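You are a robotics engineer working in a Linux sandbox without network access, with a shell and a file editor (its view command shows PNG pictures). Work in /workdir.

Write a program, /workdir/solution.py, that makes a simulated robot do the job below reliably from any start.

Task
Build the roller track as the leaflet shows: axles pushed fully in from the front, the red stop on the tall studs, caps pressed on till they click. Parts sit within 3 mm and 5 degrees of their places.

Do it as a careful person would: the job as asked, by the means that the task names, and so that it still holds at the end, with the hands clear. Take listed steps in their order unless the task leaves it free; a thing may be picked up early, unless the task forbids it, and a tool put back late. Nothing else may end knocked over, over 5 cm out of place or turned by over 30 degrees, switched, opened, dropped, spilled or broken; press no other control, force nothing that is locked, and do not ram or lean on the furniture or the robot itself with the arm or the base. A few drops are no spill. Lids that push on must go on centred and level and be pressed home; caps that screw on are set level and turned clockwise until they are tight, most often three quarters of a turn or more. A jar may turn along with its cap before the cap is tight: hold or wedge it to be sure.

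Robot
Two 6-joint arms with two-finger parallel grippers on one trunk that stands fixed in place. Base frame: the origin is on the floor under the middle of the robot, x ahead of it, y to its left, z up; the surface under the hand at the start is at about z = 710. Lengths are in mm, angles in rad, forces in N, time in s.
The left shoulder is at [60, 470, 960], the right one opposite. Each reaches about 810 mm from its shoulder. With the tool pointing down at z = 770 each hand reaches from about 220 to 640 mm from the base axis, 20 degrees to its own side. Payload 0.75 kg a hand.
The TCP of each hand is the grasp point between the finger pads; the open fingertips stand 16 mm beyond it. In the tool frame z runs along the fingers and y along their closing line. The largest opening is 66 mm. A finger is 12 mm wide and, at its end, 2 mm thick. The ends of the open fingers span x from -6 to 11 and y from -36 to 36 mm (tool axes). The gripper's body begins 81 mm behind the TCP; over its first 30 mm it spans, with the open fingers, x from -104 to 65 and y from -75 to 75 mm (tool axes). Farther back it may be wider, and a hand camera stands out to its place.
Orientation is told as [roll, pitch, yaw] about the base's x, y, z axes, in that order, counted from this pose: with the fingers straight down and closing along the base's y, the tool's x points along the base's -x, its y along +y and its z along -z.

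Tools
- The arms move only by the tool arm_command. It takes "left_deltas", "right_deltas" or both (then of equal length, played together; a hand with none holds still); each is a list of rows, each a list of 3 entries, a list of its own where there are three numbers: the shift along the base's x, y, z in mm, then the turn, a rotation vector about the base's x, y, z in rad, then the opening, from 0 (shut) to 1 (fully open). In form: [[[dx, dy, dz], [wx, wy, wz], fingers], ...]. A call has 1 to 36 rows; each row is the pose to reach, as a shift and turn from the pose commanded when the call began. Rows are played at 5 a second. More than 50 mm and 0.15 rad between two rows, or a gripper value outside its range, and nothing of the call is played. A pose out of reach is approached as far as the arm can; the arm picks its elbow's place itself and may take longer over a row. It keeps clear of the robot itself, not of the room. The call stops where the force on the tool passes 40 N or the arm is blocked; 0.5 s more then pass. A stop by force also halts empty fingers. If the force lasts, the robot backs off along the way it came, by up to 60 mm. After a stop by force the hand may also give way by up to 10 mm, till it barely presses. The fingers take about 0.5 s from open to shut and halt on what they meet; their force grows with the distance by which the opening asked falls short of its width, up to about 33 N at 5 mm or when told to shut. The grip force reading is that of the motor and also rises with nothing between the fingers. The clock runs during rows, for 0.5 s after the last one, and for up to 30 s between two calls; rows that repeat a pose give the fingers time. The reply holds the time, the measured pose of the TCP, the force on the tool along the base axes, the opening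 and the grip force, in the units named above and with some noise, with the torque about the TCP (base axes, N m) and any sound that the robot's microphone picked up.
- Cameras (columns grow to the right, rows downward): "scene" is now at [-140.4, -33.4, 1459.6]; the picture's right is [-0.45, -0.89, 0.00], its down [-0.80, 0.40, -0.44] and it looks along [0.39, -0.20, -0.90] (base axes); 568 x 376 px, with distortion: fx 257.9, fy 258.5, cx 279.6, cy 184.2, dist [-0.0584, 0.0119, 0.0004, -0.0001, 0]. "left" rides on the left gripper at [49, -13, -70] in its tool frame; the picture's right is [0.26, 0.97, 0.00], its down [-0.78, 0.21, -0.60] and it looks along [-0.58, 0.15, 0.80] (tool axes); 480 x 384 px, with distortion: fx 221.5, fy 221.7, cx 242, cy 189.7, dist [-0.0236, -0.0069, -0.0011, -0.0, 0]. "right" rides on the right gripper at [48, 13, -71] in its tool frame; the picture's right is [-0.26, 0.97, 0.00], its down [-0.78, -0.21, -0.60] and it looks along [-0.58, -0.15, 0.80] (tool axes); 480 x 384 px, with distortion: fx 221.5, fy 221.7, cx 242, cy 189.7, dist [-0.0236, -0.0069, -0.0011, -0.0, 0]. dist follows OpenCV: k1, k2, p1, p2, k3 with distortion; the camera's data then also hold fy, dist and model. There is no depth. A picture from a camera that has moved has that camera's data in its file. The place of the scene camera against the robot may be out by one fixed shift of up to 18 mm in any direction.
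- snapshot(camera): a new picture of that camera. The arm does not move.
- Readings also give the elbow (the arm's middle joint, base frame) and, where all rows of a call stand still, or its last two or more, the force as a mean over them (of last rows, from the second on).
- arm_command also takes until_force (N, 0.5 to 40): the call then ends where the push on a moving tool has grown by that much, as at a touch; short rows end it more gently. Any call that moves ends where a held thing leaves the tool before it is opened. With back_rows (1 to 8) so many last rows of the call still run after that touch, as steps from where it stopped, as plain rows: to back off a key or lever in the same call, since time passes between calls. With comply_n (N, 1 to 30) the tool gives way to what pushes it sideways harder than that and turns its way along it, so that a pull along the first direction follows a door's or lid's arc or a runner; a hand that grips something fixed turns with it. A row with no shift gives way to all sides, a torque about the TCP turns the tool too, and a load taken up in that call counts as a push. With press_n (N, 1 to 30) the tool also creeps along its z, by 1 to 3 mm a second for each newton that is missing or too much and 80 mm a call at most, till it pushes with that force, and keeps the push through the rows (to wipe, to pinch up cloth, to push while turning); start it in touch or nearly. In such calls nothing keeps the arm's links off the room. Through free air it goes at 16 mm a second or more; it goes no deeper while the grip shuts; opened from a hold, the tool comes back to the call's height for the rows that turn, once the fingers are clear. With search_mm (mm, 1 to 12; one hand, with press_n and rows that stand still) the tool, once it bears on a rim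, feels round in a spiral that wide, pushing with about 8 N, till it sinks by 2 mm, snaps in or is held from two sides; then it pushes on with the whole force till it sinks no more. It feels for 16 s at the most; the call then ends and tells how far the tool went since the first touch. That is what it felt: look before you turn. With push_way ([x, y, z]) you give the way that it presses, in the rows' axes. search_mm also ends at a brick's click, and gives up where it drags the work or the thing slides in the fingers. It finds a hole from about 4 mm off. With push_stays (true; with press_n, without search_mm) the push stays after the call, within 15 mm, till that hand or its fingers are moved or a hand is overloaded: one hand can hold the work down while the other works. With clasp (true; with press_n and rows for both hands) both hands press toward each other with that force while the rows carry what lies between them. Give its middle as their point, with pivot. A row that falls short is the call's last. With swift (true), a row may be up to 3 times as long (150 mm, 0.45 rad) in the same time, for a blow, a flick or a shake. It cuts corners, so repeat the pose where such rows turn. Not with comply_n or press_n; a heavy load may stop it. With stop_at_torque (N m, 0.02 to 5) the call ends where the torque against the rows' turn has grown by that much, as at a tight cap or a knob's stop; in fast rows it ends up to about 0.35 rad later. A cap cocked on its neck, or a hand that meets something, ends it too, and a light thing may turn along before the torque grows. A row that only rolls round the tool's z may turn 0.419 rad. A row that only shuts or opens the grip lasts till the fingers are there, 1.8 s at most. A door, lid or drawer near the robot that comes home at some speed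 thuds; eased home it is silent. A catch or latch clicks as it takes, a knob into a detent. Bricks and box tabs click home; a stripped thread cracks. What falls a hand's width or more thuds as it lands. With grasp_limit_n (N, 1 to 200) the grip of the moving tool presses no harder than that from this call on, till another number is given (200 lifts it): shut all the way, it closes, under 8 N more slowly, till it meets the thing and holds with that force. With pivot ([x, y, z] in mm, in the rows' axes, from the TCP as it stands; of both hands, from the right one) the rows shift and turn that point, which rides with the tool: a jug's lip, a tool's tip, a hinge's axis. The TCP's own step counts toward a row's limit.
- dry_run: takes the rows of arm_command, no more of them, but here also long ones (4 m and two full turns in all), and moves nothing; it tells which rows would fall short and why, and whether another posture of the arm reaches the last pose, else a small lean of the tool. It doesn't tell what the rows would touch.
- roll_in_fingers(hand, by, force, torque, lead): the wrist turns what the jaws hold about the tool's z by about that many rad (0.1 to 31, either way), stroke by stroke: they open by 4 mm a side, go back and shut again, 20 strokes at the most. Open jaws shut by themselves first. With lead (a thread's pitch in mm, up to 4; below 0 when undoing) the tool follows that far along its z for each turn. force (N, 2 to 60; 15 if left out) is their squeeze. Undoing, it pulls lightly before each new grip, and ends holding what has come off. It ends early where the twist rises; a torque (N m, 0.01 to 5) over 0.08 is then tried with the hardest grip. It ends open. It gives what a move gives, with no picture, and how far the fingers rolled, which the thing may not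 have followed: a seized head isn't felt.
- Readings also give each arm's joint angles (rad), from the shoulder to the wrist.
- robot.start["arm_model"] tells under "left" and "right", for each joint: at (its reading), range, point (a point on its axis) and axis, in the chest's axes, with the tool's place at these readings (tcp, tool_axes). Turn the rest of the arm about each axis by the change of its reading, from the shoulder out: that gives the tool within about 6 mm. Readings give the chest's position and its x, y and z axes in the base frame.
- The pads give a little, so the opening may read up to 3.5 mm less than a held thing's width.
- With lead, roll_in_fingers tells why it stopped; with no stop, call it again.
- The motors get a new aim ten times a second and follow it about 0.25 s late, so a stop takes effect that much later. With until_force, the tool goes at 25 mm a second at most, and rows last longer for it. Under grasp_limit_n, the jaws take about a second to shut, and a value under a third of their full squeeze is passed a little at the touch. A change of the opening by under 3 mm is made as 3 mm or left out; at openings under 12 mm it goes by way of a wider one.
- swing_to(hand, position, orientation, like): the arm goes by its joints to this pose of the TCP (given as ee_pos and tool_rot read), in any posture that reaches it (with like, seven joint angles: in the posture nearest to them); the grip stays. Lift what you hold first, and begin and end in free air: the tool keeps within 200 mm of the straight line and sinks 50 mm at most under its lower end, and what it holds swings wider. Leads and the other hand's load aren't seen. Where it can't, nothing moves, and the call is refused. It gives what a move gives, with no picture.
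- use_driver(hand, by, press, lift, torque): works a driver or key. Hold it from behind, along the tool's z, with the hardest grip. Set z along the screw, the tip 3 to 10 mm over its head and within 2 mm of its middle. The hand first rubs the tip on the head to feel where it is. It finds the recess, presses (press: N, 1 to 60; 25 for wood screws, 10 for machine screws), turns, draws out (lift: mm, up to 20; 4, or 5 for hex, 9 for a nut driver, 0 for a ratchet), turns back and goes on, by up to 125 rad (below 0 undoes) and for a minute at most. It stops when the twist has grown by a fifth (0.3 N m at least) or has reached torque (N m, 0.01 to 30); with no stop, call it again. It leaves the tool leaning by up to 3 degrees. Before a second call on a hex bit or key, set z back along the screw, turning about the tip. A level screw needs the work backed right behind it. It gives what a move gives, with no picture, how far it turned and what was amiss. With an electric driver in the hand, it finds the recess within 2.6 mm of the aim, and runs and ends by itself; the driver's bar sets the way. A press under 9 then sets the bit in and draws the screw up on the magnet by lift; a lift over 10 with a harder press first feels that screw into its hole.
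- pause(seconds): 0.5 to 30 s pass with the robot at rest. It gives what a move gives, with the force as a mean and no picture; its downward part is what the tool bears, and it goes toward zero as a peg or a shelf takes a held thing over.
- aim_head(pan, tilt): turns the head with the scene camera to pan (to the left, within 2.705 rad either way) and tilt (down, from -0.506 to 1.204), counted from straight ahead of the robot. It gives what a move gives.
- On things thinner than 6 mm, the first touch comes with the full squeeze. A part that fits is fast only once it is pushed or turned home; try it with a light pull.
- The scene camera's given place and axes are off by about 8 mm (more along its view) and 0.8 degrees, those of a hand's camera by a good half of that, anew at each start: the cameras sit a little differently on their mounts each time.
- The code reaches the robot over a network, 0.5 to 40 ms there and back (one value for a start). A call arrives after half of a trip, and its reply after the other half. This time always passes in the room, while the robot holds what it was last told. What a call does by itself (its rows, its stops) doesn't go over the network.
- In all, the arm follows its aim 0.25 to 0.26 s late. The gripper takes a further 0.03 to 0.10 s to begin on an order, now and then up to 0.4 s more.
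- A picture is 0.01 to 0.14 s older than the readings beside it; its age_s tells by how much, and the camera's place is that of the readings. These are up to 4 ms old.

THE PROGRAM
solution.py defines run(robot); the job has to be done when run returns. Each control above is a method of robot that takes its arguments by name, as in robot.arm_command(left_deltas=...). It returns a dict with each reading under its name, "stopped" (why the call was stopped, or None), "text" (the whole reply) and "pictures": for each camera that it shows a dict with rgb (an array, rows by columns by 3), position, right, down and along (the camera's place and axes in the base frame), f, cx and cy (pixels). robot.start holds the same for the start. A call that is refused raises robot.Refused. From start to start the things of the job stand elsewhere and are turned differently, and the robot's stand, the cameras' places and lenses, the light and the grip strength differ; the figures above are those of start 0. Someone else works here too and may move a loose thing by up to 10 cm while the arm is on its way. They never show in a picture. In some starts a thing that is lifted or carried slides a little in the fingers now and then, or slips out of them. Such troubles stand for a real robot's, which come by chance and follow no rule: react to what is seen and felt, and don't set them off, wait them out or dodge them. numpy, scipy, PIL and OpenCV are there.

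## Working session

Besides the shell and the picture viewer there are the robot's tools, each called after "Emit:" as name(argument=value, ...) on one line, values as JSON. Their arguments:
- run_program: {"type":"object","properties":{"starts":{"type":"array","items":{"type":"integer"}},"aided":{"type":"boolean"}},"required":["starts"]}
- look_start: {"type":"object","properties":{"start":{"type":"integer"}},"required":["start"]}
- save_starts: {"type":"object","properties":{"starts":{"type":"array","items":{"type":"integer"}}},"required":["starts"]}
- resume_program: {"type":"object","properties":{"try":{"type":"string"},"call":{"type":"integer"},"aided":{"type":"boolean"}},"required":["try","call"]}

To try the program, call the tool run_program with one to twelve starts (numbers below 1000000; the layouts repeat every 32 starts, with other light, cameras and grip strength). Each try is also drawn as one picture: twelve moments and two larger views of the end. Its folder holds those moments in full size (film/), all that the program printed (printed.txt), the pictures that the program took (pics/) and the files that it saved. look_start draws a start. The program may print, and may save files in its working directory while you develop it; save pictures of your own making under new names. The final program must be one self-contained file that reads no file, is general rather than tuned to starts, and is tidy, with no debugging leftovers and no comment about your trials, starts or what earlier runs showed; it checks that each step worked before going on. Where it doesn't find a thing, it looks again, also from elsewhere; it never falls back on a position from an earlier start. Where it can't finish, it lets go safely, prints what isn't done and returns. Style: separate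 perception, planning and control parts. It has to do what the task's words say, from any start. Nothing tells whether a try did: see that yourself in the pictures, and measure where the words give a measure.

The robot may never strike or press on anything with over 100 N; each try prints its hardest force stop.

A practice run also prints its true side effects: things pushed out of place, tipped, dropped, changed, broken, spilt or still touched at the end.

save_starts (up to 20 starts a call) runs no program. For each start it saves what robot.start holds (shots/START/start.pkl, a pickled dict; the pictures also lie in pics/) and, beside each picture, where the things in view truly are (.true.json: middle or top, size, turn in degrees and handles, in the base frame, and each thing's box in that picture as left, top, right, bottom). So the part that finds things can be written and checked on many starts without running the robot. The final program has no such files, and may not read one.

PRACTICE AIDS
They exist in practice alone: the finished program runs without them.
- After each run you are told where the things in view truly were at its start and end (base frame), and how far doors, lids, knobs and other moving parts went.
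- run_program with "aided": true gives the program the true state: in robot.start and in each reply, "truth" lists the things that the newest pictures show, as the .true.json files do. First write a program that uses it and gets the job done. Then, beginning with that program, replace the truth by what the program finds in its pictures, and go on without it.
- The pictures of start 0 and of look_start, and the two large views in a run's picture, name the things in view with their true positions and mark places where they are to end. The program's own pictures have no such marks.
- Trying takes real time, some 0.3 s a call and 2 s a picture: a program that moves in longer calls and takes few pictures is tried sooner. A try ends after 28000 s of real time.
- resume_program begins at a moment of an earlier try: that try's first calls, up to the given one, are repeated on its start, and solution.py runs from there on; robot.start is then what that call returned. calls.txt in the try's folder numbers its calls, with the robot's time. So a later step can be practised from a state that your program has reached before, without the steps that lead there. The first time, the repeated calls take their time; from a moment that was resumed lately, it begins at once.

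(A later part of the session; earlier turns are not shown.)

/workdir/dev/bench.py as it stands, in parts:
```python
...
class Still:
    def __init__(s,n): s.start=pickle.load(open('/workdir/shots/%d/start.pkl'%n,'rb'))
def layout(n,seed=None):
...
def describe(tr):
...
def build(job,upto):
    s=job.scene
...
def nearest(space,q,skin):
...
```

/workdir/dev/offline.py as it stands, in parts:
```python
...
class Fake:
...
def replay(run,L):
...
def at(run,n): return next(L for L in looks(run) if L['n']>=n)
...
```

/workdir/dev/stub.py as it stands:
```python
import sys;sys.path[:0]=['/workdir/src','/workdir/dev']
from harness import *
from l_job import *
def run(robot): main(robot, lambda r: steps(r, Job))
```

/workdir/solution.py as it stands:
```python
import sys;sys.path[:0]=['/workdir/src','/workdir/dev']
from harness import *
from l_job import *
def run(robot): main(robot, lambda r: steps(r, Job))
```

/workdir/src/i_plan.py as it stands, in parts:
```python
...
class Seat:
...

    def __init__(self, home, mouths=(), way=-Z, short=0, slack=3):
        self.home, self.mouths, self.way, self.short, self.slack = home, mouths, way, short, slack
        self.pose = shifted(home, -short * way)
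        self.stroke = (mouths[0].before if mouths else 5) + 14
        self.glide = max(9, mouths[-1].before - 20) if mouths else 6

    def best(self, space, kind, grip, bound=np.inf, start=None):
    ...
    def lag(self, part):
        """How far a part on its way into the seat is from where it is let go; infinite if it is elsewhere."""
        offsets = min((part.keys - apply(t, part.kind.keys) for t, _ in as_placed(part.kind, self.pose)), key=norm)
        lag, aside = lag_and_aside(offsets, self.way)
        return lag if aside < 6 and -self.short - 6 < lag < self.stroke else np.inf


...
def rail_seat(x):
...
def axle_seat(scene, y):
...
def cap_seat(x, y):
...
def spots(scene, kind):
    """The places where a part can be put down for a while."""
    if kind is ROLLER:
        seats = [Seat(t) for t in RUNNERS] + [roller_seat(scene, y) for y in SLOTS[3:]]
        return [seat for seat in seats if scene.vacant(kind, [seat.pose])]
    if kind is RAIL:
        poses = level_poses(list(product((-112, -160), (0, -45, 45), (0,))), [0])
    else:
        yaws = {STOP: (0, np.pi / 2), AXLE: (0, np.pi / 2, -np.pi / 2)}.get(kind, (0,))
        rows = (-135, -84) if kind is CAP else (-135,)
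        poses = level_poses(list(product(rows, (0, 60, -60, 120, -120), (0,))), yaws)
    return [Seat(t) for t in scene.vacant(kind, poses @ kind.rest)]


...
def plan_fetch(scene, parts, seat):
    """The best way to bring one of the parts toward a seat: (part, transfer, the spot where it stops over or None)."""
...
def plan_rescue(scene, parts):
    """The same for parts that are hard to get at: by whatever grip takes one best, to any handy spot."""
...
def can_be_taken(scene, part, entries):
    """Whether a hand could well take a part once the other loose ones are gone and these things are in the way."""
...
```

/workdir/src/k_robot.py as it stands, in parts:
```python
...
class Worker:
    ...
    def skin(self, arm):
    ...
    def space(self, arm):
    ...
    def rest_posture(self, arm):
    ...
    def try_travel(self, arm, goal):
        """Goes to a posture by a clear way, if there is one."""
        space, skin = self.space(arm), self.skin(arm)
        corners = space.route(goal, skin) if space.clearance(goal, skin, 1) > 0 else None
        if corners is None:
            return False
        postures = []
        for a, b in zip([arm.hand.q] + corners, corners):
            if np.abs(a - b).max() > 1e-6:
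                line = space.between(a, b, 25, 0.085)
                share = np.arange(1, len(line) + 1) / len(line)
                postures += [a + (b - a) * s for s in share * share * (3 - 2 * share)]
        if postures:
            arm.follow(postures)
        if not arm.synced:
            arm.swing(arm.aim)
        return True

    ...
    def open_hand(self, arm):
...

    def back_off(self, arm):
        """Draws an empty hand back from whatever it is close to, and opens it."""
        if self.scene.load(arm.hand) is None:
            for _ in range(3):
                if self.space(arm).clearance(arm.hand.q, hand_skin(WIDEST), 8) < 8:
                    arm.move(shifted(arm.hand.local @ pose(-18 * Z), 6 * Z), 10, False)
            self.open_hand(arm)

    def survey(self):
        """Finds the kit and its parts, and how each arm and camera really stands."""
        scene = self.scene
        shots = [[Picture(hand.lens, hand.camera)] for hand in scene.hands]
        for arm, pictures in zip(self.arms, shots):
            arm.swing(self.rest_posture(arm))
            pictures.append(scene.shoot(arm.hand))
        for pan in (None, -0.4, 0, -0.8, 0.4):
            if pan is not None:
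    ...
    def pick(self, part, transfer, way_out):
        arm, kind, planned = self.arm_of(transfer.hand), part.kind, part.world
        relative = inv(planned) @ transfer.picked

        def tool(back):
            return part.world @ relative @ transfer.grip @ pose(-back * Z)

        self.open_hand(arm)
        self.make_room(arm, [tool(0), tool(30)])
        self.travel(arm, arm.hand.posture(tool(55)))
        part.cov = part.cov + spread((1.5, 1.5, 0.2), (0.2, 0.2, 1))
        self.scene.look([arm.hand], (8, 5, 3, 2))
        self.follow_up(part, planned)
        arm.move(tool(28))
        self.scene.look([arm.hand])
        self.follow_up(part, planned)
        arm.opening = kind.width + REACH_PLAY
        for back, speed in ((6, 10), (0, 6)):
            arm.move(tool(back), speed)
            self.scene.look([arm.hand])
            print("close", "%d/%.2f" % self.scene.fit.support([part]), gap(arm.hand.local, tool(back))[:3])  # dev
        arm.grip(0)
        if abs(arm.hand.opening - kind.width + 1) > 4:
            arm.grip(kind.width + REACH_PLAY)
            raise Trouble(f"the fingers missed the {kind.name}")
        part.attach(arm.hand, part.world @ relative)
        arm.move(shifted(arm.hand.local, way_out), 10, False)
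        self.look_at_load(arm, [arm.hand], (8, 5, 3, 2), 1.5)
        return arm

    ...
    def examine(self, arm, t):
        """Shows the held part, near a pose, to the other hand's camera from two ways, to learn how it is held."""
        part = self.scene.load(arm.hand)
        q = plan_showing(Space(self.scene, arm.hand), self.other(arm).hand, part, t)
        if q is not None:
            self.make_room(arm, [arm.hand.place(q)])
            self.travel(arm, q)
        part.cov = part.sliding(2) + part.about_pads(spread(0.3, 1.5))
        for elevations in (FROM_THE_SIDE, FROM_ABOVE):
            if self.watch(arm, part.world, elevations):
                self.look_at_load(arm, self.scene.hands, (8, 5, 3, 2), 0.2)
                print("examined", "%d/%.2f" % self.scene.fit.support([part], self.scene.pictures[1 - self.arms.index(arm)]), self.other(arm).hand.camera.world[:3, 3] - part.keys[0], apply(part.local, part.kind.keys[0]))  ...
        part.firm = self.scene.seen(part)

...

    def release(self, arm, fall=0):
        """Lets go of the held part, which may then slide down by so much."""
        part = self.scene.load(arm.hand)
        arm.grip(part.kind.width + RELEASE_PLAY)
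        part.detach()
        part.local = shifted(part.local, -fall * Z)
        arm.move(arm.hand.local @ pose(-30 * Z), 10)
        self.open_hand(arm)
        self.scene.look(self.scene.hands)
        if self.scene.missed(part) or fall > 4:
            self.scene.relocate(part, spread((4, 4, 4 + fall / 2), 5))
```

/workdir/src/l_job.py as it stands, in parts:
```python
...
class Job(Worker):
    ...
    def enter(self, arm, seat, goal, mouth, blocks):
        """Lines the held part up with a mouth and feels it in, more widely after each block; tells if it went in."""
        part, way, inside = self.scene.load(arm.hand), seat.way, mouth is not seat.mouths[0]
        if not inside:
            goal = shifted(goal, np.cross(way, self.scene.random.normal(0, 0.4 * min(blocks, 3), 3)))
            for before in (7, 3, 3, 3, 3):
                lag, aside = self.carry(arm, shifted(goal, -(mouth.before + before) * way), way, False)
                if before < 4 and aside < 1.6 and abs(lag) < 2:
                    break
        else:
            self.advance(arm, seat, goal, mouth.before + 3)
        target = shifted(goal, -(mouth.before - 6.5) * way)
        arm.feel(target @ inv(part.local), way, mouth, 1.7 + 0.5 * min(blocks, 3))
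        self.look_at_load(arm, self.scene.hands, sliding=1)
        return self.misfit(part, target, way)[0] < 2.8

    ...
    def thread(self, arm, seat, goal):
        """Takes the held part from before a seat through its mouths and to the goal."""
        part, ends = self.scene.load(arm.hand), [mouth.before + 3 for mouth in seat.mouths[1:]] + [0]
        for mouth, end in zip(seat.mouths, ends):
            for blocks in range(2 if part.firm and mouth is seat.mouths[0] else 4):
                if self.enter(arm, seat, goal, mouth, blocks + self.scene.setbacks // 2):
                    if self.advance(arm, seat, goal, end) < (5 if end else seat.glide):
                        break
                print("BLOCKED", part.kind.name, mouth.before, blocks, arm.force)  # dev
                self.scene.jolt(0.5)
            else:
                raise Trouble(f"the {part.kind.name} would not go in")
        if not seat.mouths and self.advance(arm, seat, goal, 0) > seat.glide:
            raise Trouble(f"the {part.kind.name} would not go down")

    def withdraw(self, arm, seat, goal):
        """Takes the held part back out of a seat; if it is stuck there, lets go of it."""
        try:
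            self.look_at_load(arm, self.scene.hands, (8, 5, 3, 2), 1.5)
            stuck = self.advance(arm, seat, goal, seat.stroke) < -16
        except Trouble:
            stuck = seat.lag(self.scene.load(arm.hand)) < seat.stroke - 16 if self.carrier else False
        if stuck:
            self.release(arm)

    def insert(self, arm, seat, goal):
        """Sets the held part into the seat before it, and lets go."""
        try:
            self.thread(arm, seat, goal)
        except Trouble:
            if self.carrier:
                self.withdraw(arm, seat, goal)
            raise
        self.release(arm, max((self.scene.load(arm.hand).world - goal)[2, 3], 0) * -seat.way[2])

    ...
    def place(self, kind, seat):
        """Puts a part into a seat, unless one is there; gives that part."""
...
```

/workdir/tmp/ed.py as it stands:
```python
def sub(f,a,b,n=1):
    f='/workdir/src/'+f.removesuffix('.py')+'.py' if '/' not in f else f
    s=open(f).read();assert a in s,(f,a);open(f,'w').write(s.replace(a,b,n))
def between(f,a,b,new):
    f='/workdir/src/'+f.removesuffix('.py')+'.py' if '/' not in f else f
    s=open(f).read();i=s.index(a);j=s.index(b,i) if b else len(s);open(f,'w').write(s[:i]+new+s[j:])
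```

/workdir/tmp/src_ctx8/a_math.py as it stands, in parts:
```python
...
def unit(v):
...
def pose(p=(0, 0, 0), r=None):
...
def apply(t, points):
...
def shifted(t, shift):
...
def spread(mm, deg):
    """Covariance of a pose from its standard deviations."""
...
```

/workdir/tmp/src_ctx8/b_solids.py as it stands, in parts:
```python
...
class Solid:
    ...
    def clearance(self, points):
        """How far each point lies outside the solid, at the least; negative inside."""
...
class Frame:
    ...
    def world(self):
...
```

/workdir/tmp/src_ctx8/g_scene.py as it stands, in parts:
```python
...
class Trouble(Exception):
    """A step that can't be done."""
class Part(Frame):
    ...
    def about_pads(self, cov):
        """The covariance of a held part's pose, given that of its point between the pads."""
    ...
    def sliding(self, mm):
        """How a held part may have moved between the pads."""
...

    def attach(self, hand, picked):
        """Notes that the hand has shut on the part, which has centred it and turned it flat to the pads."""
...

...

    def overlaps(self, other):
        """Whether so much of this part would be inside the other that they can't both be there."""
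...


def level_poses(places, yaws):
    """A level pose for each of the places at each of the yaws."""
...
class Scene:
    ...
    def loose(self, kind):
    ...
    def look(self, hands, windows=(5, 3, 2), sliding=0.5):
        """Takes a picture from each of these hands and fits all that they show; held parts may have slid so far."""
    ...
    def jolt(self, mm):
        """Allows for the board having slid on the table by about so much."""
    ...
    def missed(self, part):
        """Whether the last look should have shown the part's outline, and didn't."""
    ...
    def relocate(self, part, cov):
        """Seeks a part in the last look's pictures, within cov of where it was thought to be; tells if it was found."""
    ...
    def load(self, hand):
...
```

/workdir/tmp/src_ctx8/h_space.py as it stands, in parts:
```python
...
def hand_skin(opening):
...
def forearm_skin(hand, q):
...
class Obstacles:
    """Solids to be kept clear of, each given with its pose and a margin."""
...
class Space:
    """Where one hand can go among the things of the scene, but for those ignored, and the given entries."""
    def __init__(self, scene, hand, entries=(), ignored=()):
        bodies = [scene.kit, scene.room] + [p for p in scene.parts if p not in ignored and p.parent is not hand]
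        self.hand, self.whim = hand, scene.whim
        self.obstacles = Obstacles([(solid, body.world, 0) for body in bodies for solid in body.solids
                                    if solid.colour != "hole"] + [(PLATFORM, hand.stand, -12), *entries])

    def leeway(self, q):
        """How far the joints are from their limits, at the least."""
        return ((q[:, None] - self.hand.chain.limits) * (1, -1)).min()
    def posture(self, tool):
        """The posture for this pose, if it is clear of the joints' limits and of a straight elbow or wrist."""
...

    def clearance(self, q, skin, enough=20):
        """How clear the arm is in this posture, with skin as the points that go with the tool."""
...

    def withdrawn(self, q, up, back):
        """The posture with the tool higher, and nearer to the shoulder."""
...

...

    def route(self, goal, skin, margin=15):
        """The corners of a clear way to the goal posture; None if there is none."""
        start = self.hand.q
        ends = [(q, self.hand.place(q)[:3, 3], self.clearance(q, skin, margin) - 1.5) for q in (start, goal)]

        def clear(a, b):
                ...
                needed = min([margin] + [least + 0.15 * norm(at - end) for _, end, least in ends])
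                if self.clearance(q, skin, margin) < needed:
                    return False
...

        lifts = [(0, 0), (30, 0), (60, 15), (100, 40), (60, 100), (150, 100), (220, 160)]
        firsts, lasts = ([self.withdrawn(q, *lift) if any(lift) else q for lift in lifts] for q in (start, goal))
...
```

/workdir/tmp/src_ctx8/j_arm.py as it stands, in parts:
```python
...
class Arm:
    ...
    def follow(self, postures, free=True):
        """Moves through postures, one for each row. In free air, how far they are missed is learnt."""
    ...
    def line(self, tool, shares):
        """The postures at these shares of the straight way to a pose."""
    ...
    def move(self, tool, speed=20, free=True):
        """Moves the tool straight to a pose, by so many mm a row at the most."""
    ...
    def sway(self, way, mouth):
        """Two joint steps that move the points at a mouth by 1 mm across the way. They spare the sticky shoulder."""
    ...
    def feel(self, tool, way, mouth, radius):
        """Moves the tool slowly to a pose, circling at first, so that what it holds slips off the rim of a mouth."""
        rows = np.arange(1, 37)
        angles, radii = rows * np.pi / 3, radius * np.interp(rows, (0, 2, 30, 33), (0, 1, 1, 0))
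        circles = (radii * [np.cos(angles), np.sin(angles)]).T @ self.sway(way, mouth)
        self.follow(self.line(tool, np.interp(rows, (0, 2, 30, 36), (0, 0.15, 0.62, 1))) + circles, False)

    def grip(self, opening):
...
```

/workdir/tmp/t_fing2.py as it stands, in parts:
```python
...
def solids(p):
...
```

```bash
cd /workdir && cp -r src tmp/src_ctx9 && cat > tmp/e1.py <<'E'
from ed import *
between('g_scene','    def attach(self, hand, picked):','    def overlaps(','''    def square(self):
        """Centres a held part between the pads, and turns it flat to them."""
        t = self.local
        across, grip = t[:3, :3] @ self.kind.closing, min(apply(t, self.kind.grips), key=norm)
        turn = rot(np.cross(across, Y * np.sign(across[1])))
        self.local = pose(grip * (1, 0, 1) + turn @ (t[:3, 3] - grip), turn @ t[:3, :3])

    def attach(self, hand, picked):
        """Notes that the hand has shut on the part."""
        self.origin, self.local, self.parent = self.world, inv(hand.world) @ picked, hand
        self.square()
        self.cov = self.about_pads(spread((1, 0.5, 1), (1, 2, 1)))

    def detach(self):
        self.local, self.parent, self.cov, self.firm = self.world, None, spread(1.5, 1.5), False

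''')
sub('k_robot','''        part.cov = part.sliding(2) + part.about_pads(spread(0.3, 1.5))
''','''        part.square()
        part.cov = part.sliding(2) + part.about_pads(spread(0.4, 0.4))
''')
between('k_robot','    def release(self, arm, fall=0):',None,'''    def release(self, arm, fall=0, bore=None):
        """Lets go of the held part, which may then slide down by so much, or only along the x of a bore's pose."""
        part, doubt = self.scene.load(arm.hand), spread((4, 4, 4 + fall / 2), 5)
        arm.grip(part.kind.width + RELEASE_PLAY)
        part.detach()
        part.local = shifted(part.local, -fall * Z)
        if bore is not None:
            part.local = bore @ pose(apply(inv(bore), part.local[:3, 3]) * X)
            part.cov, doubt = spread((2, 0.4, 0.4), 0.2), spread((6, 0.6, 0.6), 0.3)
        arm.move(arm.hand.local @ pose(-30 * Z), 10)
        self.open_hand(arm)
        self.scene.look(self.scene.hands)
        if self.scene.missed(part) or fall > 4:
            self.scene.relocate(part, doubt)
''')
sub('k_robot','''        arm.move(shifted(arm.hand.local, way_out), 10, False)
        self.look_at_load''','''        lifted = shifted(arm.hand.local, way_out)
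        arm.move(lifted, 10, False)
        if (lifted - arm.hand.local)[:3, 3] @ unit(way_out) > 9:
            arm.move(shifted(lifted, -way_out), 10, False)
            self.release(arm)
            raise Trouble(f"the {kind.name} is held fast")
        self.look_at_load''')
between('k_robot','    def back_off(self, arm):','    def survey(','''    def back_off(self, arm):
        """Draws an empty hand back from whatever it is close to, and opens it."""
        hand = arm.hand
        if self.scene.load(hand) is None:
            for _ in range(3):
                if self.space(arm).clearance(hand.q, hand_skin(WIDEST), 8) < 8:
                    back = -18 * hand.local[:3, 2]
                    tools = [shifted(hand.local, way) for way in (back + 6 * Z, back * Z + 6 * Z, back - 8 * X)]
                    arm.move(next((tool for tool in tools if hand.posture(tool) is not None), hand.local), 10, False)
            self.open_hand(arm)

''')
sub('k_robot','''        corners = space.route(goal, skin) if space.clearance(goal, skin, 1) > 0 else None
        if corners is None:
            return False
''','''        corners = space.clearance(goal, skin, 1) > 0 and (space.route(goal, skin, 15) or space.route(goal, skin, 5))
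        if not corners:
            return False
''')
sub('h_space','def route(self, goal, skin, margin=15):','def route(self, goal, skin, margin):')
between('h_space','        lifts = [(0, 0), (30, 0)',None,'''        lifts = [(0, 0), (30, 0), (60, 15), (100, 40), (60, 100), (150, 100), (60, -50), (220, 160)]
        firsts, lasts = ([self.withdrawn(q, *lift) if any(lift) else q for lift in lifts] for q in (start, goal))
        firsts = [(k, q) for k, q in enumerate(firsts) if q is not None and (not k or clear(start, q))]
        lasts = [(k, q) for k, q in enumerate(lasts) if q is not None and (not k or clear(q, goal))]
        pairs = [(a, b) for (_, a), (_, b) in sorted(product(firsts, lasts), key=lambda p: p[0][0] ** 2 + p[1][0] ** 2)]
        for first, last in pairs:
            if clear(first, last):
                return [first, last, goal]
        for (first, last), lift in product(pairs[:9:2], ((70, 0), (50, -80), (140, 60))):
            middle = self.withdrawn((first + last) / 2, *lift)
            if middle is not None and clear(first, middle) and clear(middle, last):
                return [first, middle, last, goal]
        return None
''')
sub('h_space','''        bodies = [scene.kit, scene.room] + [p for p in scene.parts if p not in ignored and p.parent is not hand]
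        self.hand, self.whim = hand, scene.whim
        self.obstacles = Obstacles([(solid, body.world, 0) for body in bodies for solid in body.solids
                                    if solid.colour != "hole"] + [(PLATFORM, hand.stand, -12), *entries])
''','''        bodies = [scene.kit, scene.room] + [p for p in scene.parts if p not in ignored and p.parent is not hand]
        tottery = scene.loose(RAIL)
        things = [(solid, body.world, 4 * (body in tottery)) for body in bodies for solid in body.solids
                  if solid.colour != "hole"]
        self.hand, self.whim = hand, scene.whim
        self.obstacles = Obstacles(things + [(PLATFORM, hand.stand, -12), *entries])
''')
sub('i_plan','''        rows = (-135, -84) if kind is CAP else (-135,)
        poses = level_poses(list(product(rows, (0, 60, -60, 120, -120), (0,))), yaws)
''','''        places = [(-135, y, 0) for y in (0, 60, -60, 120, -120)]
        poses = level_poses(places + ([(100, -120, 0), (100, -175, 0)] if kind is CAP else []), yaws)
''')
sub('i_plan','''    def __init__(self, home, mouths=(), way=-Z, short=0, slack=3):
        self.home, self.mouths, self.way, self.short, self.slack = home, mouths, way, short, slack
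''','''    def __init__(self, home, mouths=(), way=-Z, short=0, slack=3):
        self.home, self.mouths, self.way, self.short, self.slack = home, mouths, way, short, slack
        self.bore = home if way is X else None
''')
sub('i_plan','return lag if aside < 6 and','return lag if aside < (6 if self.bore is None else 15) and')
sub('j_arm','''        """Moves the tool slowly to a pose, circling at first, so that what it holds slips off the rim of a mouth."""
        rows = np.arange(1, 37)
        angles, radii = rows * np.pi / 3, radius * np.interp(rows, (0, 2, 30, 33), (0, 1, 1, 0))
        circles = (radii * [np.cos(angles), np.sin(angles)]).T @ self.sway(way, mouth)
        self.follow(self.line(tool, np.interp(rows, (0, 2, 30, 36), (0, 0.15, 0.62, 1))) + circles, False)
''','''        """Moves the tool slowly to a pose, circling on the way, so that what it holds slips off the rim of a mouth."""
        rows = np.arange(1, 37)
        angles, radii = rows * np.pi / 3, radius * np.interp(rows, (6, 12, 30, 33), (0, 1, 1, 0))
        circles = (radii * [np.cos(angles), np.sin(angles)]).T @ self.sway(way, mouth)
        shares = np.interp(rows, (0, 3, 8, 30, 36), (0, 0.25, 0.42, 0.65, 1))
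        self.follow(self.line(tool, shares) + circles, False)
''')
sub('l_job','''            goal = shifted(goal, np.cross(way, self.scene.random.normal(0, 0.4 * min(blocks, 3), 3)))
''','''            goal = shifted(goal, np.cross(way, self.scene.random.normal(0, 0.4 * min(blocks, 3), 3)))
            if seat.bore is not None:
                goal = shifted(goal, (0, -2.3, 2.3)[blocks % 3] * arm.hand.local[:3, 1])
''')
sub('l_job','''            for blocks in range(2 if part.firm and mouth is seat.mouths[0] else 4):
                if self.enter(arm, seat, goal, mouth, blocks + self.scene.setbacks // 2):''','''            for blocks in range(4):
                if self.enter(arm, seat, goal, mouth, blocks):''')
sub('l_job','''                self.scene.jolt(0.5)
            else:''','''                self.scene.jolt(0.5)
                part.firm = False
            else:''')
sub('l_job','''        if stuck:
            self.release(arm)
''','''        if stuck:
            self.release(arm, 0, seat.bore)
''')
sub('l_job','''        self.release(arm, max((self.scene.load(arm.hand).world - goal)[2, 3], 0) * -seat.way[2])''','''        self.release(arm, max((self.scene.load(arm.hand).world - goal)[2, 3], 0) * -seat.way[2], seat.bore)''')
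E
PYTHONPATH=$PYTHONPATH:tmp python3 tmp/e1.py && cat > tmp/t1.py <<'E'
import sys;sys.path[:0]=['/workdir/dev']
from bench import *
for n in (0,1,2,3,5,7,9,10,12,14,17,19):
    job,c=layout(n);s=job.scene;t0=time.process_time()
    rails = [(RAIL.solids[0], rail_seat(x).home, 0) for x in (-STUD_X, STUD_X)];out=[]
    for cap in s.loose(CAP):
        if not can_be_taken(s,cap,rails):
            plan=plan_rescue(s,[cap])
            out.append('%s->%s'%(cap.world[:2,3],plan and (describe(plan[1]),plan[2].pose[:2,3])))
            if plan: cap.local=plan[2].pose
    build(job,15)
    for x,y in [(x, y) for y in (-STUD_Y, STUD_Y) for x in (STUD_X, -STUD_X)]:
        seat=cap_seat(x,y);parts=s.loose(CAP);plan=plan_fetch(s,parts,seat);r=''
        if plan is None: plan=plan_rescue(s,parts);r='R'
        out.append(r+(describe(plan[1])+('+' if plan[2] else '') if plan else 'NONE'))
        if plan: plan[0].local,plan[0].built=seat.home,True
    print(n,c[:2].round(),*out,'%.0fs'%(time.process_time()-t0),flush=True)
E
timeout 570 python3 tmp/t1.py
```

```text
0 [ 468. -256.] r6 r8 r12 l11 2s
1 [ 418. -104.] l2+ l2+ l3 l3 13s
2 [ 418. -256.] r3 r5 r8 l8 2s
3 [ 518. -206.] [ 80. 176.]->('r12', array([ 100., -175.])) r2 l10+ l12+ l17 21s
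5 [ 468. -106.] l1+ l2+ l6 l6 16s
7 [ 468. -204.] r16 l6+ l13 l13 11s
9 [ 518. -156.] l6+ l8+ l15 l16 18s
10 [468. -56.] l1+ l1+ l3 l4 10s
12 [ 468. -156.] l4+ l3+ l9 l9 20s
14 [ 418. -206.] r6 r9 l9 l4 2s
17 [ 418. -154.] l2+ l1+ l6 l5 18s
19 [ 518. -104.] l5+ l6+ l9 l10 17s
```

```bash
cd /workdir && sed -e 's/for n in (0,1,2,3,5,7,9,10,12,14,17,19):/for n,seed in product((3,9,19,7),(1,2,3)):/; s/layout(n)/layout(n,seed)/' tmp/t1.py > tmp/t2.py && timeout 570 python3 tmp/t2.py; grep -n "TROUBLE" runs/030_start78/log.txt | head -12 | cut -c1-150
```

```text
3 [ 518. -206.] [ 80. 176.]->('r7', array([ 100., -175.])) r2 l9+ l19 l17 20s
3 [ 518. -206.] [ 80. 176.]->('r12', array([ 100., -175.])) r2 l9+ l11+ l17 20s
3 [ 518. -206.] [ 80. 176.]->('r15', array([ 100., -120.])) r12 l10+ l12+ l18 19s
9 [ 518. -156.] l6+ l9+ l14 l16 18s
9 [ 518. -156.] l6+ l10+ l14 l15 17s
9 [ 518. -156.] l6+ l8+ l15 l16 20s
19 [ 518. -104.] l5+ l6+ l9 l10 17s
19 [ 518. -104.] l5+ l6+ l9 l10 17s
19 [ 518. -104.] l5+ l7+ l10 l10 17s
7 [ 468. -204.] r12 l5+ l12 l13 12s
7 [ 468. -204.] l6+ l8+ l14 l14 23s
7 [ 468. -204.] l6+ l8+ l14 l15 22s
467: 371  477.7 TROUBLE 0 no clear way was found
478: 380  499.2 TROUBLE 1 no clear way was found
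489: 389  523.7 TROUBLE 2 no clear way was found
500: 398  545.7 TROUBLE 3 no clear way was found
511: 407  568.2 TROUBLE 4 no clear way was found
558: 451  617.0 TROUBLE 5 the axle would not go in
645: 529  726.5 TROUBLE 6 the axle slipped out of the fingers
709: 574  838.2 TROUBLE 7 no clear way was found
```

```bash
cd /workdir && grep -c "bore" src/*.py | grep -v ":0"; sed -n 455,480p runs/030_start78/log.txt | cut -c1-170; ls runs/030_start78/ck | tail -5; grep -n "resume call" runs/030_start78/log.txt | tail -3 | cut -c1-120
```

```text
src/i_plan.py:2
src/k_robot.py:4
src/l_job.py:3
 361  444.3 look 0.12s kit 326/0.79 r [-0.1  0.2 -1.   0.1 -0.  -0. ] axle [ 0.1  0.7  0.5 -0.1 -0.4  0.6] 72/0.62
 361  444.3 approach 4.0
 362  449.4   move l 21 miss [ 1.6  0.5  0.1  0.4 -0.2  0.2] q [ 1.1  4.5 -4.6 -7.7  1.1  5.7] F [4.9, -3.0, 2.0] w 66.0
 363  456.8   move r 33 miss [ 0.5 -0.  -2.4  0.   0.3  0.1] q [-2.9  6.3 -2.   3.6 -3.6 -7.8] F [-1.3, -4.2, 2.0] w 14.5
 365  466.4   move l 38 miss [ 0.7 -1.9 -0.   0.   0.   0.3] q [  1.9   5.5 -11.   -1.6  -0.8  10. ] F [-8.5, 7.9, 0.9] w 66.0
 367  466.4 look 0.26s kit 796/0.83 l [ 0.6 -0.1 -1.7  0.2 -0.   0.1] r [ 0.6  0.3  0.3 -0.1 -0.1  0. ] axle [-0.1  0.3 -0.8  0.2  0.9  0.4] 122/0.75
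 367  466.4 examined 39/0.69 [119.3 116.   86. ] [126.5   2.    8.3]
 368  469.4   move l 6 miss [ 1.9  0.4  6.2 -0.1 -0.5  0.2] q [ -1.   -4.9 -10.6  -6.5   7.8   3.7] F [1.4, -0.1, -2.7] w 66.0
 370  469.4 look 0.27s kit 1096/0.80 l [-0.9 -0.3 -0.7 -0.1 -0.4  0.1] r [ 0.1  0.3 -0.2 -0.2  0.1  0. ] axle [ 0.  -0.1  0.1  0.1 -0.1 -0.1] 145/0.86
 370  469.4 examined 63/0.95 [ 96.8  97.3 204.2] [126.5   1.9   8.5]
 370  469.4 approach 3.7
 371  477.7   move l 36 miss [-1.   0.7 -0.5  0.4  0.1  0.3] q [ 3.1 -0.5  2.4 -5.7  3.1  8.7] F [5.2, -2.6, 2.4] w 66.0
 371  477.7 TROUBLE 0 no clear way was found
 371  477.7 approach 6.3
 372  478.7   move r 1 miss [-0.1 -0.9 -0.5 -0.3  0.1 -0.1] q [-0.6  2.2 -1.1 -0.1  4.7  1.7] F [-0.2, -0.2, -4.5] w 14.5
 374  488.2   move l 38 miss [ 0.4 -1.3 -0.4 -0.  -0.   0. ] q [ 1.3  5.5 -9.4 -0.8  0.7  3.7] F [-8.5, 7.4, 1.8] w 66.0
 376  488.2 look 0.27s kit 811/0.83 l [ 0.5 -0.5 -1.   0.1  0.   0.1] r [ 0.4 -0.2  0.  -0.  -0.   0. ] axle [-0.1  0.1  0.   0.3  0.1  0.1] 118/0.78
 376  488.2 examined 36/0.69 [117.6 114.9  84.2] [126.4   2.1   8.5]
 377  494.9   move l 25 miss [ 1.6 -0.9  5.3 -0.6 -0.9 -0.2] q [  0.6 -10.2  -0.   -5.2  -6.2  -5.3] F [6.1, -5.8, -0.6] w 66.0
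 379  494.9 look 0.25s kit 909/0.81 l [-0.2 -0.3 -1.   0.1  0.3 -0.1] r [-0.1 -0.2  0.1  0.  -0.  -0. ] axle [ 0.1 -0.1  0.2  0.2 -0.4 -0.1] 167/0.89
 379  494.9 examined 82/0.98 [  0.1 136.6 200.2] [126.5   1.9   9.1]
 379  494.9 approach 5.6
 380  499.2   move l 16 miss [ 0.6  0.8 -0.3  0.   0.2 -0.1] q [-3.9  3.5 -2.6  1.3  3.1 -6.3] F [5.7, -2.1, 0.5] w 66.0
 380  499.2 TROUBLE 1 no clear way was found
 380  499.2 approach 7.5
 381  500.5   move r 3 miss [ 1.3  0.2  0.2 -0.  -0.2 -0.1] q [-1.   0.7 -2.3 -5.4  0.6  4.9] F [2.2, 5.6, -3.9] w 14.5
0237.pkl
0274.pkl
0313.pkl
0350.pkl
index.txt
353: 274  349.5 == checkpoint roller; resume call 274 cpu 56
397: 313  388.4 == checkpoint roller; resume call 313 cpu 61
439: 350  431.1 == checkpoint roller; resume call 350 cpu 67
```

```bash
cd /workdir && cat > tmp/t3.py <<'E'
import sys;sys.path[:0]=['/workdir/dev']
from bench import *
run='030_start78'
for n in (370,379):
    s=replay(run,at(run,n));hand=s.hands[1];part=s.load(hand)
    job=Job(Fake(run));job.scene=s
    for arm,h in zip(job.arms,s.hands): arm.hand=h;arm.scene=s
    arm=job.arms[1];s.hands[0].set(job.rest_posture(job.arms[0]),66)
    seat=axle_seat(s,SLOTS[0]);grip=inv(part.local)
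    cost,goal=seat.best(Space(s,hand),AXLE,grip,start=hand.q)
    q=hand.posture(shifted(goal,-seat.stroke*seat.way)@grip);sp,sk=job.space(arm),job.skin(arm)
    for m in (15,5):
        t0=time.process_time();r=sp.route(q,sk,m);print(n,m,r and len(r),'%.1fs'%(time.process_time()-t0),r and [hand.place(x)[:3,3].round() for x in [hand.q]+r])
E
python3 tmp/t3.py 2>&1 | tail -8
```

```text
370 15 None 0.1s None
370 5 None 0.1s None
379 15 3 0.1s [array([-194.,  100.,   56.]), array([-173.,  145.,  116.]), array([-161.,  -67.,  111.]), array([-196., -103.,   51.])]
379 5 3 0.1s [array([-194.,  100.,   56.]), array([-173.,  145.,  116.]), array([-161.,  -67.,  111.]), array([-196., -103.,   51.])]
```

```bash
cd /workdir && cat >> tmp/t3.py <<'E'
    if n==370:
        print('start',sp.clearance(hand.q,sk,15),nearest(sp,hand.q,sk),'goal',sp.clearance(q,sk,15),nearest(sp,q,sk))
        for lift in [(30, 0), (60, 15), (100, 40), (60, 100), (150, 100), (60, -50), (220, 160)]:
            for e in (hand.q,q):
                w=sp.withdrawn(e,*lift)
                print(lift,None if w is None else [round(sp.clearance(x,sk,15)) for x in sp.between(e,w,16,0.1)],end='  ')
            print()
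        print([ (round(sp.clearance(x,sk,15))) for x in sp.between(hand.q,q,16,0.1)]);print(hand.q,q)
E
python3 tmp/t3.py 2>&1 | tail -14 | cut -c1-260
```

```text
370 15 None 0.1s None
370 5 None 0.1s None
start 1.5025076934844606 (np.float64(13.3), 'blue', array([126.,   3.,   9.]), array([-68.,  96.,  41.])) goal 1.7990399618976483 (np.float64(14.0), 'blue', array([126.,   3.,   9.]), array([ -69., -107.,   42.]))
(30, 0) [2, 2]  (30, 0) [2, 3]  
(60, 15) [1, 2, 15, 15]  (60, 15) [1, 3, 15, 15]  
(100, 40) [1, 2, 15, 15, 15, 15, 15]  (100, 40) [1, 2, 15, 4, 15, 15, 15, 15]  
(60, 100) [0, -1, 1, 1, 0, -1, -1, -1]  (60, 100) [0, 0, 0, -2, -5, -9, -14, -19]  
(150, 100) [1, 2, 15, 4, 15, 15, 15, 15, 15, 15, 15, 15]  (150, 100) [1, 2, 4, 4, 15, 15, 15, 15, 15, 15, 15, 15, 15]  
(60, -50) [3, 4, 15, 15, 15]  (60, -50) [4, 10, 15, 15, 15]  
(220, 160) [1, 2, 15, 15, 15, 15, 15, 15, 15, 15, 15, 15, 15, 15, 15, 15, 15, 15, 15]  (220, 160) [1, 3, 15, 15, 15, 15, 15, 15, 15, 15, 15, 15, 15, 15, 15, 15, 15, 15, 15]  
[2, 2, 2, -1, -2, -3, -4, -3, -2, 0, 2, 3, 3, 2]
[ 1.2  0.6  1.7 -0.2  1.1 -1.9] [ 0.9  0.3  2.4 -0.3  0.7 -2.1]
379 15 3 0.1s [array([-194.,  100.,   56.]), array([-173.,  145.,  116.]), array([-161.,  -67.,  111.]), array([-196., -103.,   51.])]
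379 5 3 0.1s [array([-194.,  100.,   56.]), array([-173.,  145.,  116.]), array([-161.,  -67.,  111.]), array([-196., -103.,   51.])]
```

```bash
cd /workdir && cat > tmp/e2.py <<'E'
from ed import *
between('h_space','    def clearance(self, q, skin, enough=20):','    def withdrawn(','''    def berth(self, q, skin, enough):
        """How far the arm is from all obstacles in this posture, with skin as the points that go with the tool."""
        points = np.vstack([apply(self.hand.place(q), skin), forearm_skin(self.hand, q)])
        return self.obstacles.clearance(points, enough)

    def clearance(self, q, skin, enough=20):
        """The same for a posture to work in, which should also leave some room to the platform."""
        platform = PLATFORM.clearance(apply(self.hand.chain.pose(q), skin)).min()
        return self.berth(q, skin, enough if platform > 12 else min(enough, 1 + platform / 4))

''')
sub('h_space','self.clearance(q, skin, margin) - 1.5','self.berth(q, skin, margin) - 1.5')
sub('h_space','if self.clearance(q, skin, margin) < needed','if self.berth(q, skin, margin) < needed')
E
PYTHONPATH=$PYTHONPATH:tmp python3 tmp/e2.py && python3 tmp/t3.py 2>&1 | grep "^37" | cut -c1-260; cat build.py; python3 build.py && python3 -c "import solution" && awk 'length>120' solution.py | wc -l
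```

```text
370 15 3 0.1s [array([-195.,   99.,   49.]), array([-201.,   85.,  109.]), array([-207., -113.,  112.]), array([-196., -103.,   52.])]
370 5 3 0.1s [array([-195.,   99.,   49.]), array([-195.,   99.,   79.]), array([-196., -103.,   82.]), array([-196., -103.,   52.])]
379 15 3 0.1s [array([-194.,  100.,   56.]), array([-194.,  100.,   86.]), array([-207., -113.,  111.]), array([-196., -103.,   51.])]
379 5 3 0.1s [array([-194.,  100.,   56.]), array([-194.,  100.,   86.]), array([-196., -103.,   81.]), array([-196., -103.,   51.])]
"""Joins src/*.py into solution.py."""
import glob,re,sys
HEAD='''"""Builds the roller track: two rails, six rollers, six axles, the stop and four caps.

The hand cameras' pictures are fitted to a model of the kit, which tells where the parts and the hands truly are.
Each part is picked, carried under the eye of the other hand's camera, felt into its seat, and checked.
Lengths are in mm, angles in rad, forces in N.
"""
'''
SECTION={'a':'Geometry','c':'Model of the kit and of the hands','d':'Perception','h':'Planning','j':'Control','l':'The job'}
out=HEAD
for f in sorted(glob.glob('/workdir/src/[a-z]_*.py')):
    lines=[l for l in open(f).read().splitlines() if not l.endswith('# dev') and not re.match(r'from [a-z]_\w+ import \*',l)]
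    text='\n'.join(lines).strip('\n');k=f.split('/')[-1][0]
    head='# '+(' '+SECTION[k]+' ').center(116,'=')+'\n\n' if k in SECTION else ''
    if k=='a': i=text.index('cv2.setNumThreads');out+=text[:i]+head+text[i:]+'\n'
    else: out+='\n\n'+head+text+'\n'
open(sys.argv[1] if len(sys.argv)>1 else '/workdir/solution.py','w').write(out)
print(len(out.splitlines()),'lines; long:',[k+1 for k,l in enumerate(out.splitlines()) if len(l)>120])
2217 lines; long: [263, 904, 905, 970, 1233, 1539, 1766, 1983, 2033, 2178]
10
```

Emit:
run_program(starts=[163])

```text
start 163: the program ran to its end; ended at 1498 s after 1237 calls; force stops 0; side effects: none; picture: runs/031_start163/film.png
truly, at the start (base frame, mm): blue side rail middle [358.0, -205.0, 743.0], turned -90.0 degrees; blue side rail middle [406.0, -205.0, 743.0], turned -90.0 degrees; orange roller middle [389.0, 111.0, 737.0], turned -90.0 degrees; headed axle middle [404.0, -420.0, 734.0], turned -90.0 degrees; orange roller middle [389.0, 53.0, 737.0], turned -90.0 degrees; headed axle middle [404.0, -470.0, 734.0], turned -90.0 degrees; orange roller middle [388.0, -5.0, 737.0], turned -90.0 degrees; headed axle middle [404.0, -520.0, 734.0], turned -90.0 degrees; orange roller middle [501.0, 111.0, 737.0], turned -90.0 degrees; headed axle middle [556.0, -420.0, 734.0], turned -90.0 degrees; orange roller middle [501.0, 53.0, 737.0], turned -90.0 degrees; headed axle middle [556.0, -470.0, 734.0], turned -90.0 degrees; orange roller middle [500.0, -5.0, 737.0], turned -90.0 degrees; headed axle middle [556.0, -520.0, 734.0], turned -90.0 degrees; red end stop middle [621.0, -205.0, 733.0], turned -90.0 degrees; yellow stud cap middle [599.0, 115.0, 730.0], turned -90.0 degrees
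truly, at the end (base frame, mm): blue side rail middle [471.0, -205.0, 755.0], turned -90.0 degrees; blue side rail middle [567.0, -205.0, 755.0], turned -90.0 degrees; orange roller middle [520.0, -226.0, 763.0], turned -90.0 degrees; headed axle middle [515.0, -100.0, 764.0], turned -90.0 degrees; orange roller middle [520.0, -268.0, 763.0], turned -90.0 degrees; orange roller middle [520.0, -310.0, 763.0], turned -90.0 degrees; orange roller middle [520.0, -184.0, 763.0], turned -90.0 degrees; headed axle middle [515.0, -142.0, 764.0], turned -90.0 degrees; orange roller middle [520.0, -142.0, 763.0], turned -90.0 degrees; headed axle middle [515.0, -184.0, 764.0], turned -90.0 degrees; orange roller middle [520.0, -100.0, 763.0], turned -90.0 degrees; headed axle middle [515.0, -226.0, 764.0], turned -90.0 degrees; red end stop middle [518.0, -348.0, 787.0], turned -179.0 degrees; yellow stud cap middle [471.0, -348.0, 807.0], turned -130.0 degrees; yellow stud cap middle [567.0, -62.0, 785.0], turned -163.0 degrees; yellow stud cap middle [471.0, -62.0, 785.0], turned -109.0 degrees
The roller track is built.
```

View /workdir/runs/031_start163/film.png

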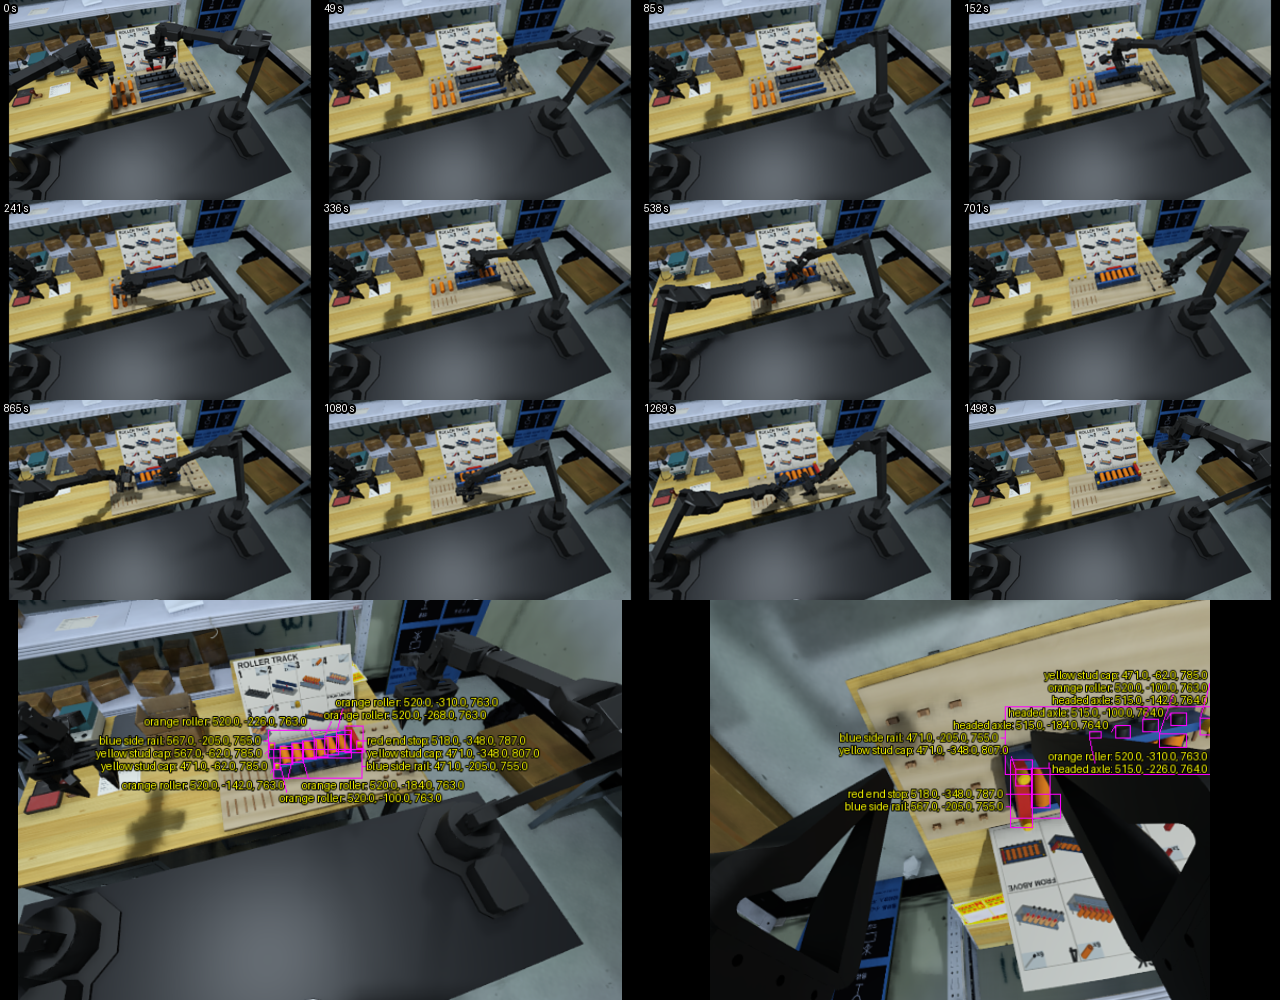

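```bash
cd /workdir && cp solution.py tmp/solution_031.py && cp dev/stub.py solution.py && ls runs/031_start163 && grep -c snap runs/031_start163/calls.txt; tail -3 runs/031_start163/calls.txt | cut -c1-200
```

```text
calls.txt
film
film.png
pics
printed.txt
solution.py
648
1235 1492.9 s snapshot
1236 1494.0 s arm_command
1237 1497.9 s arm_command
```

```bash
cd /workdir && cat tmp/slips.py | head -30; PYTHONPATH=$PYTHONPATH:tmp python3 tmp/slips.py 2>&1 | cut -c1-200 | tail -24; for r in runs/0[23]*_start*; do [ -f $r/log.txt ] && echo -n "$(basename $r):$(grep -c ' fetch \| forward ' $r/log.txt) "; done
```

```text
import pickle,glob,numpy as np,re
np.set_printoptions(precision=0,suppress=True)
for f in sorted(glob.glob('runs/0[23]*/calls.pkl')):
    try: C,M=pickle.load(open(f,'rb'))
    except Exception: continue
    for i,(n,name,k,r) in enumerate(C):
        if r.get('stopped') and 'left the tool' in r['stopped']:
            side='right' if 'right hand' in r['stopped'] else 'left'
            j=max((j for j in range(i) if C[j][1]=='arm_command' and side+'_deltas' in C[j][2] and C[j][2][side+'_deltas'][-1][2]>0),default=-1)+1
            j=next((j for j in range(j,i) if side+'_deltas' in C[j][2]),j)
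            g=C[j][3];p=np.array(r[side+'_ee_pos']);p0=np.array(g[side+'_ee_pos'])
            print(f[5:-10],n,'w %.1f'%g[side+'_grip_width'],'force %.0f'%g[side+'_finger_force'],'dt %.1f'%(r['time']-g['time']),'moved',p-p0,'from',p0,[l for l in r['text'].split('\n') if 'heard' in l])
020_start1 790 w 14.5 force 31 dt 3.4 moved [-113.   -2.   33.] from [345. -50. 771.] []
020_start11 525 w 14.6 force 26 dt 3.6 moved [-107.    4.   36.] from [ 397. -168.  773.] []
020_start14 34 w 14.1 force 22 dt 4.3 moved [ 90.  13. 130.] from [ 319. -226.  754.] []
020_start14 70 w 14.4 force 22 dt 5.1 moved [188.   4. 125.] from [ 261. -203.  754.] []
020_start21 65 w 13.7 force 33 dt 32.4 moved [214.   3.  81.] from [ 353. -153.  752.] []
022_start14 214 w 13.7 force 22 dt 2.2 moved [ 1.  0. 27.] from [ 317. -224.  754.] []
024_start38 863 w 19.6 force 23 dt 2.9 moved [ 0. -2. 61.] from [ 571. -144.  740.] []
024_start78 410 w 14.6 force 23 dt 15.8 moved [-178.  125.  135.] from [ 395. -468.  740.] ['heard: thud']
030_start115 953 w 19.5 force 22 dt 8.1 moved [-25.   0.  89.] from [ 620. -157.  741.] []
030_start141 856 w 14.4 force 32 dt 16.7 moved [-122.   61.   29.] from [ 455. -148.  776.] []
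030_start78 529 w 14.5 force 23 dt 10.8 moved [-5. -0. 42.] from [ 353. -307.  770.] []
020_start1:0 020_start10:0 020_start11:0 020_start14:0 020_start19:0 020_start2:0 020_start21:0 020_start3:0 020_start4:0 020_start5:0 020_start6:0 020_start7:0 021_start14:0 021_start21:0 021_start46:0 021_start53:0 022_start14:0 022_start21:0 022_start46:0 023_start33:16 023_start34:19 023_start35:24 023_start37:23 023_start38:1 023_start41:3 023_start42:16 023_start51:4 024_start33:23 024_start35:27 024_start38:25 024_start64:19 024_start73:25 024_start78:14 024_start83:24 024_start85:26 025_start33:1 026_start35:2 027_start33:3 028_start33:3 029_start35:4 030_start115:20 030_start141:21 030_start35:28 030_start73:24 030_start78:11 030_start85:28 030_start96:21 030_start99:9 
```

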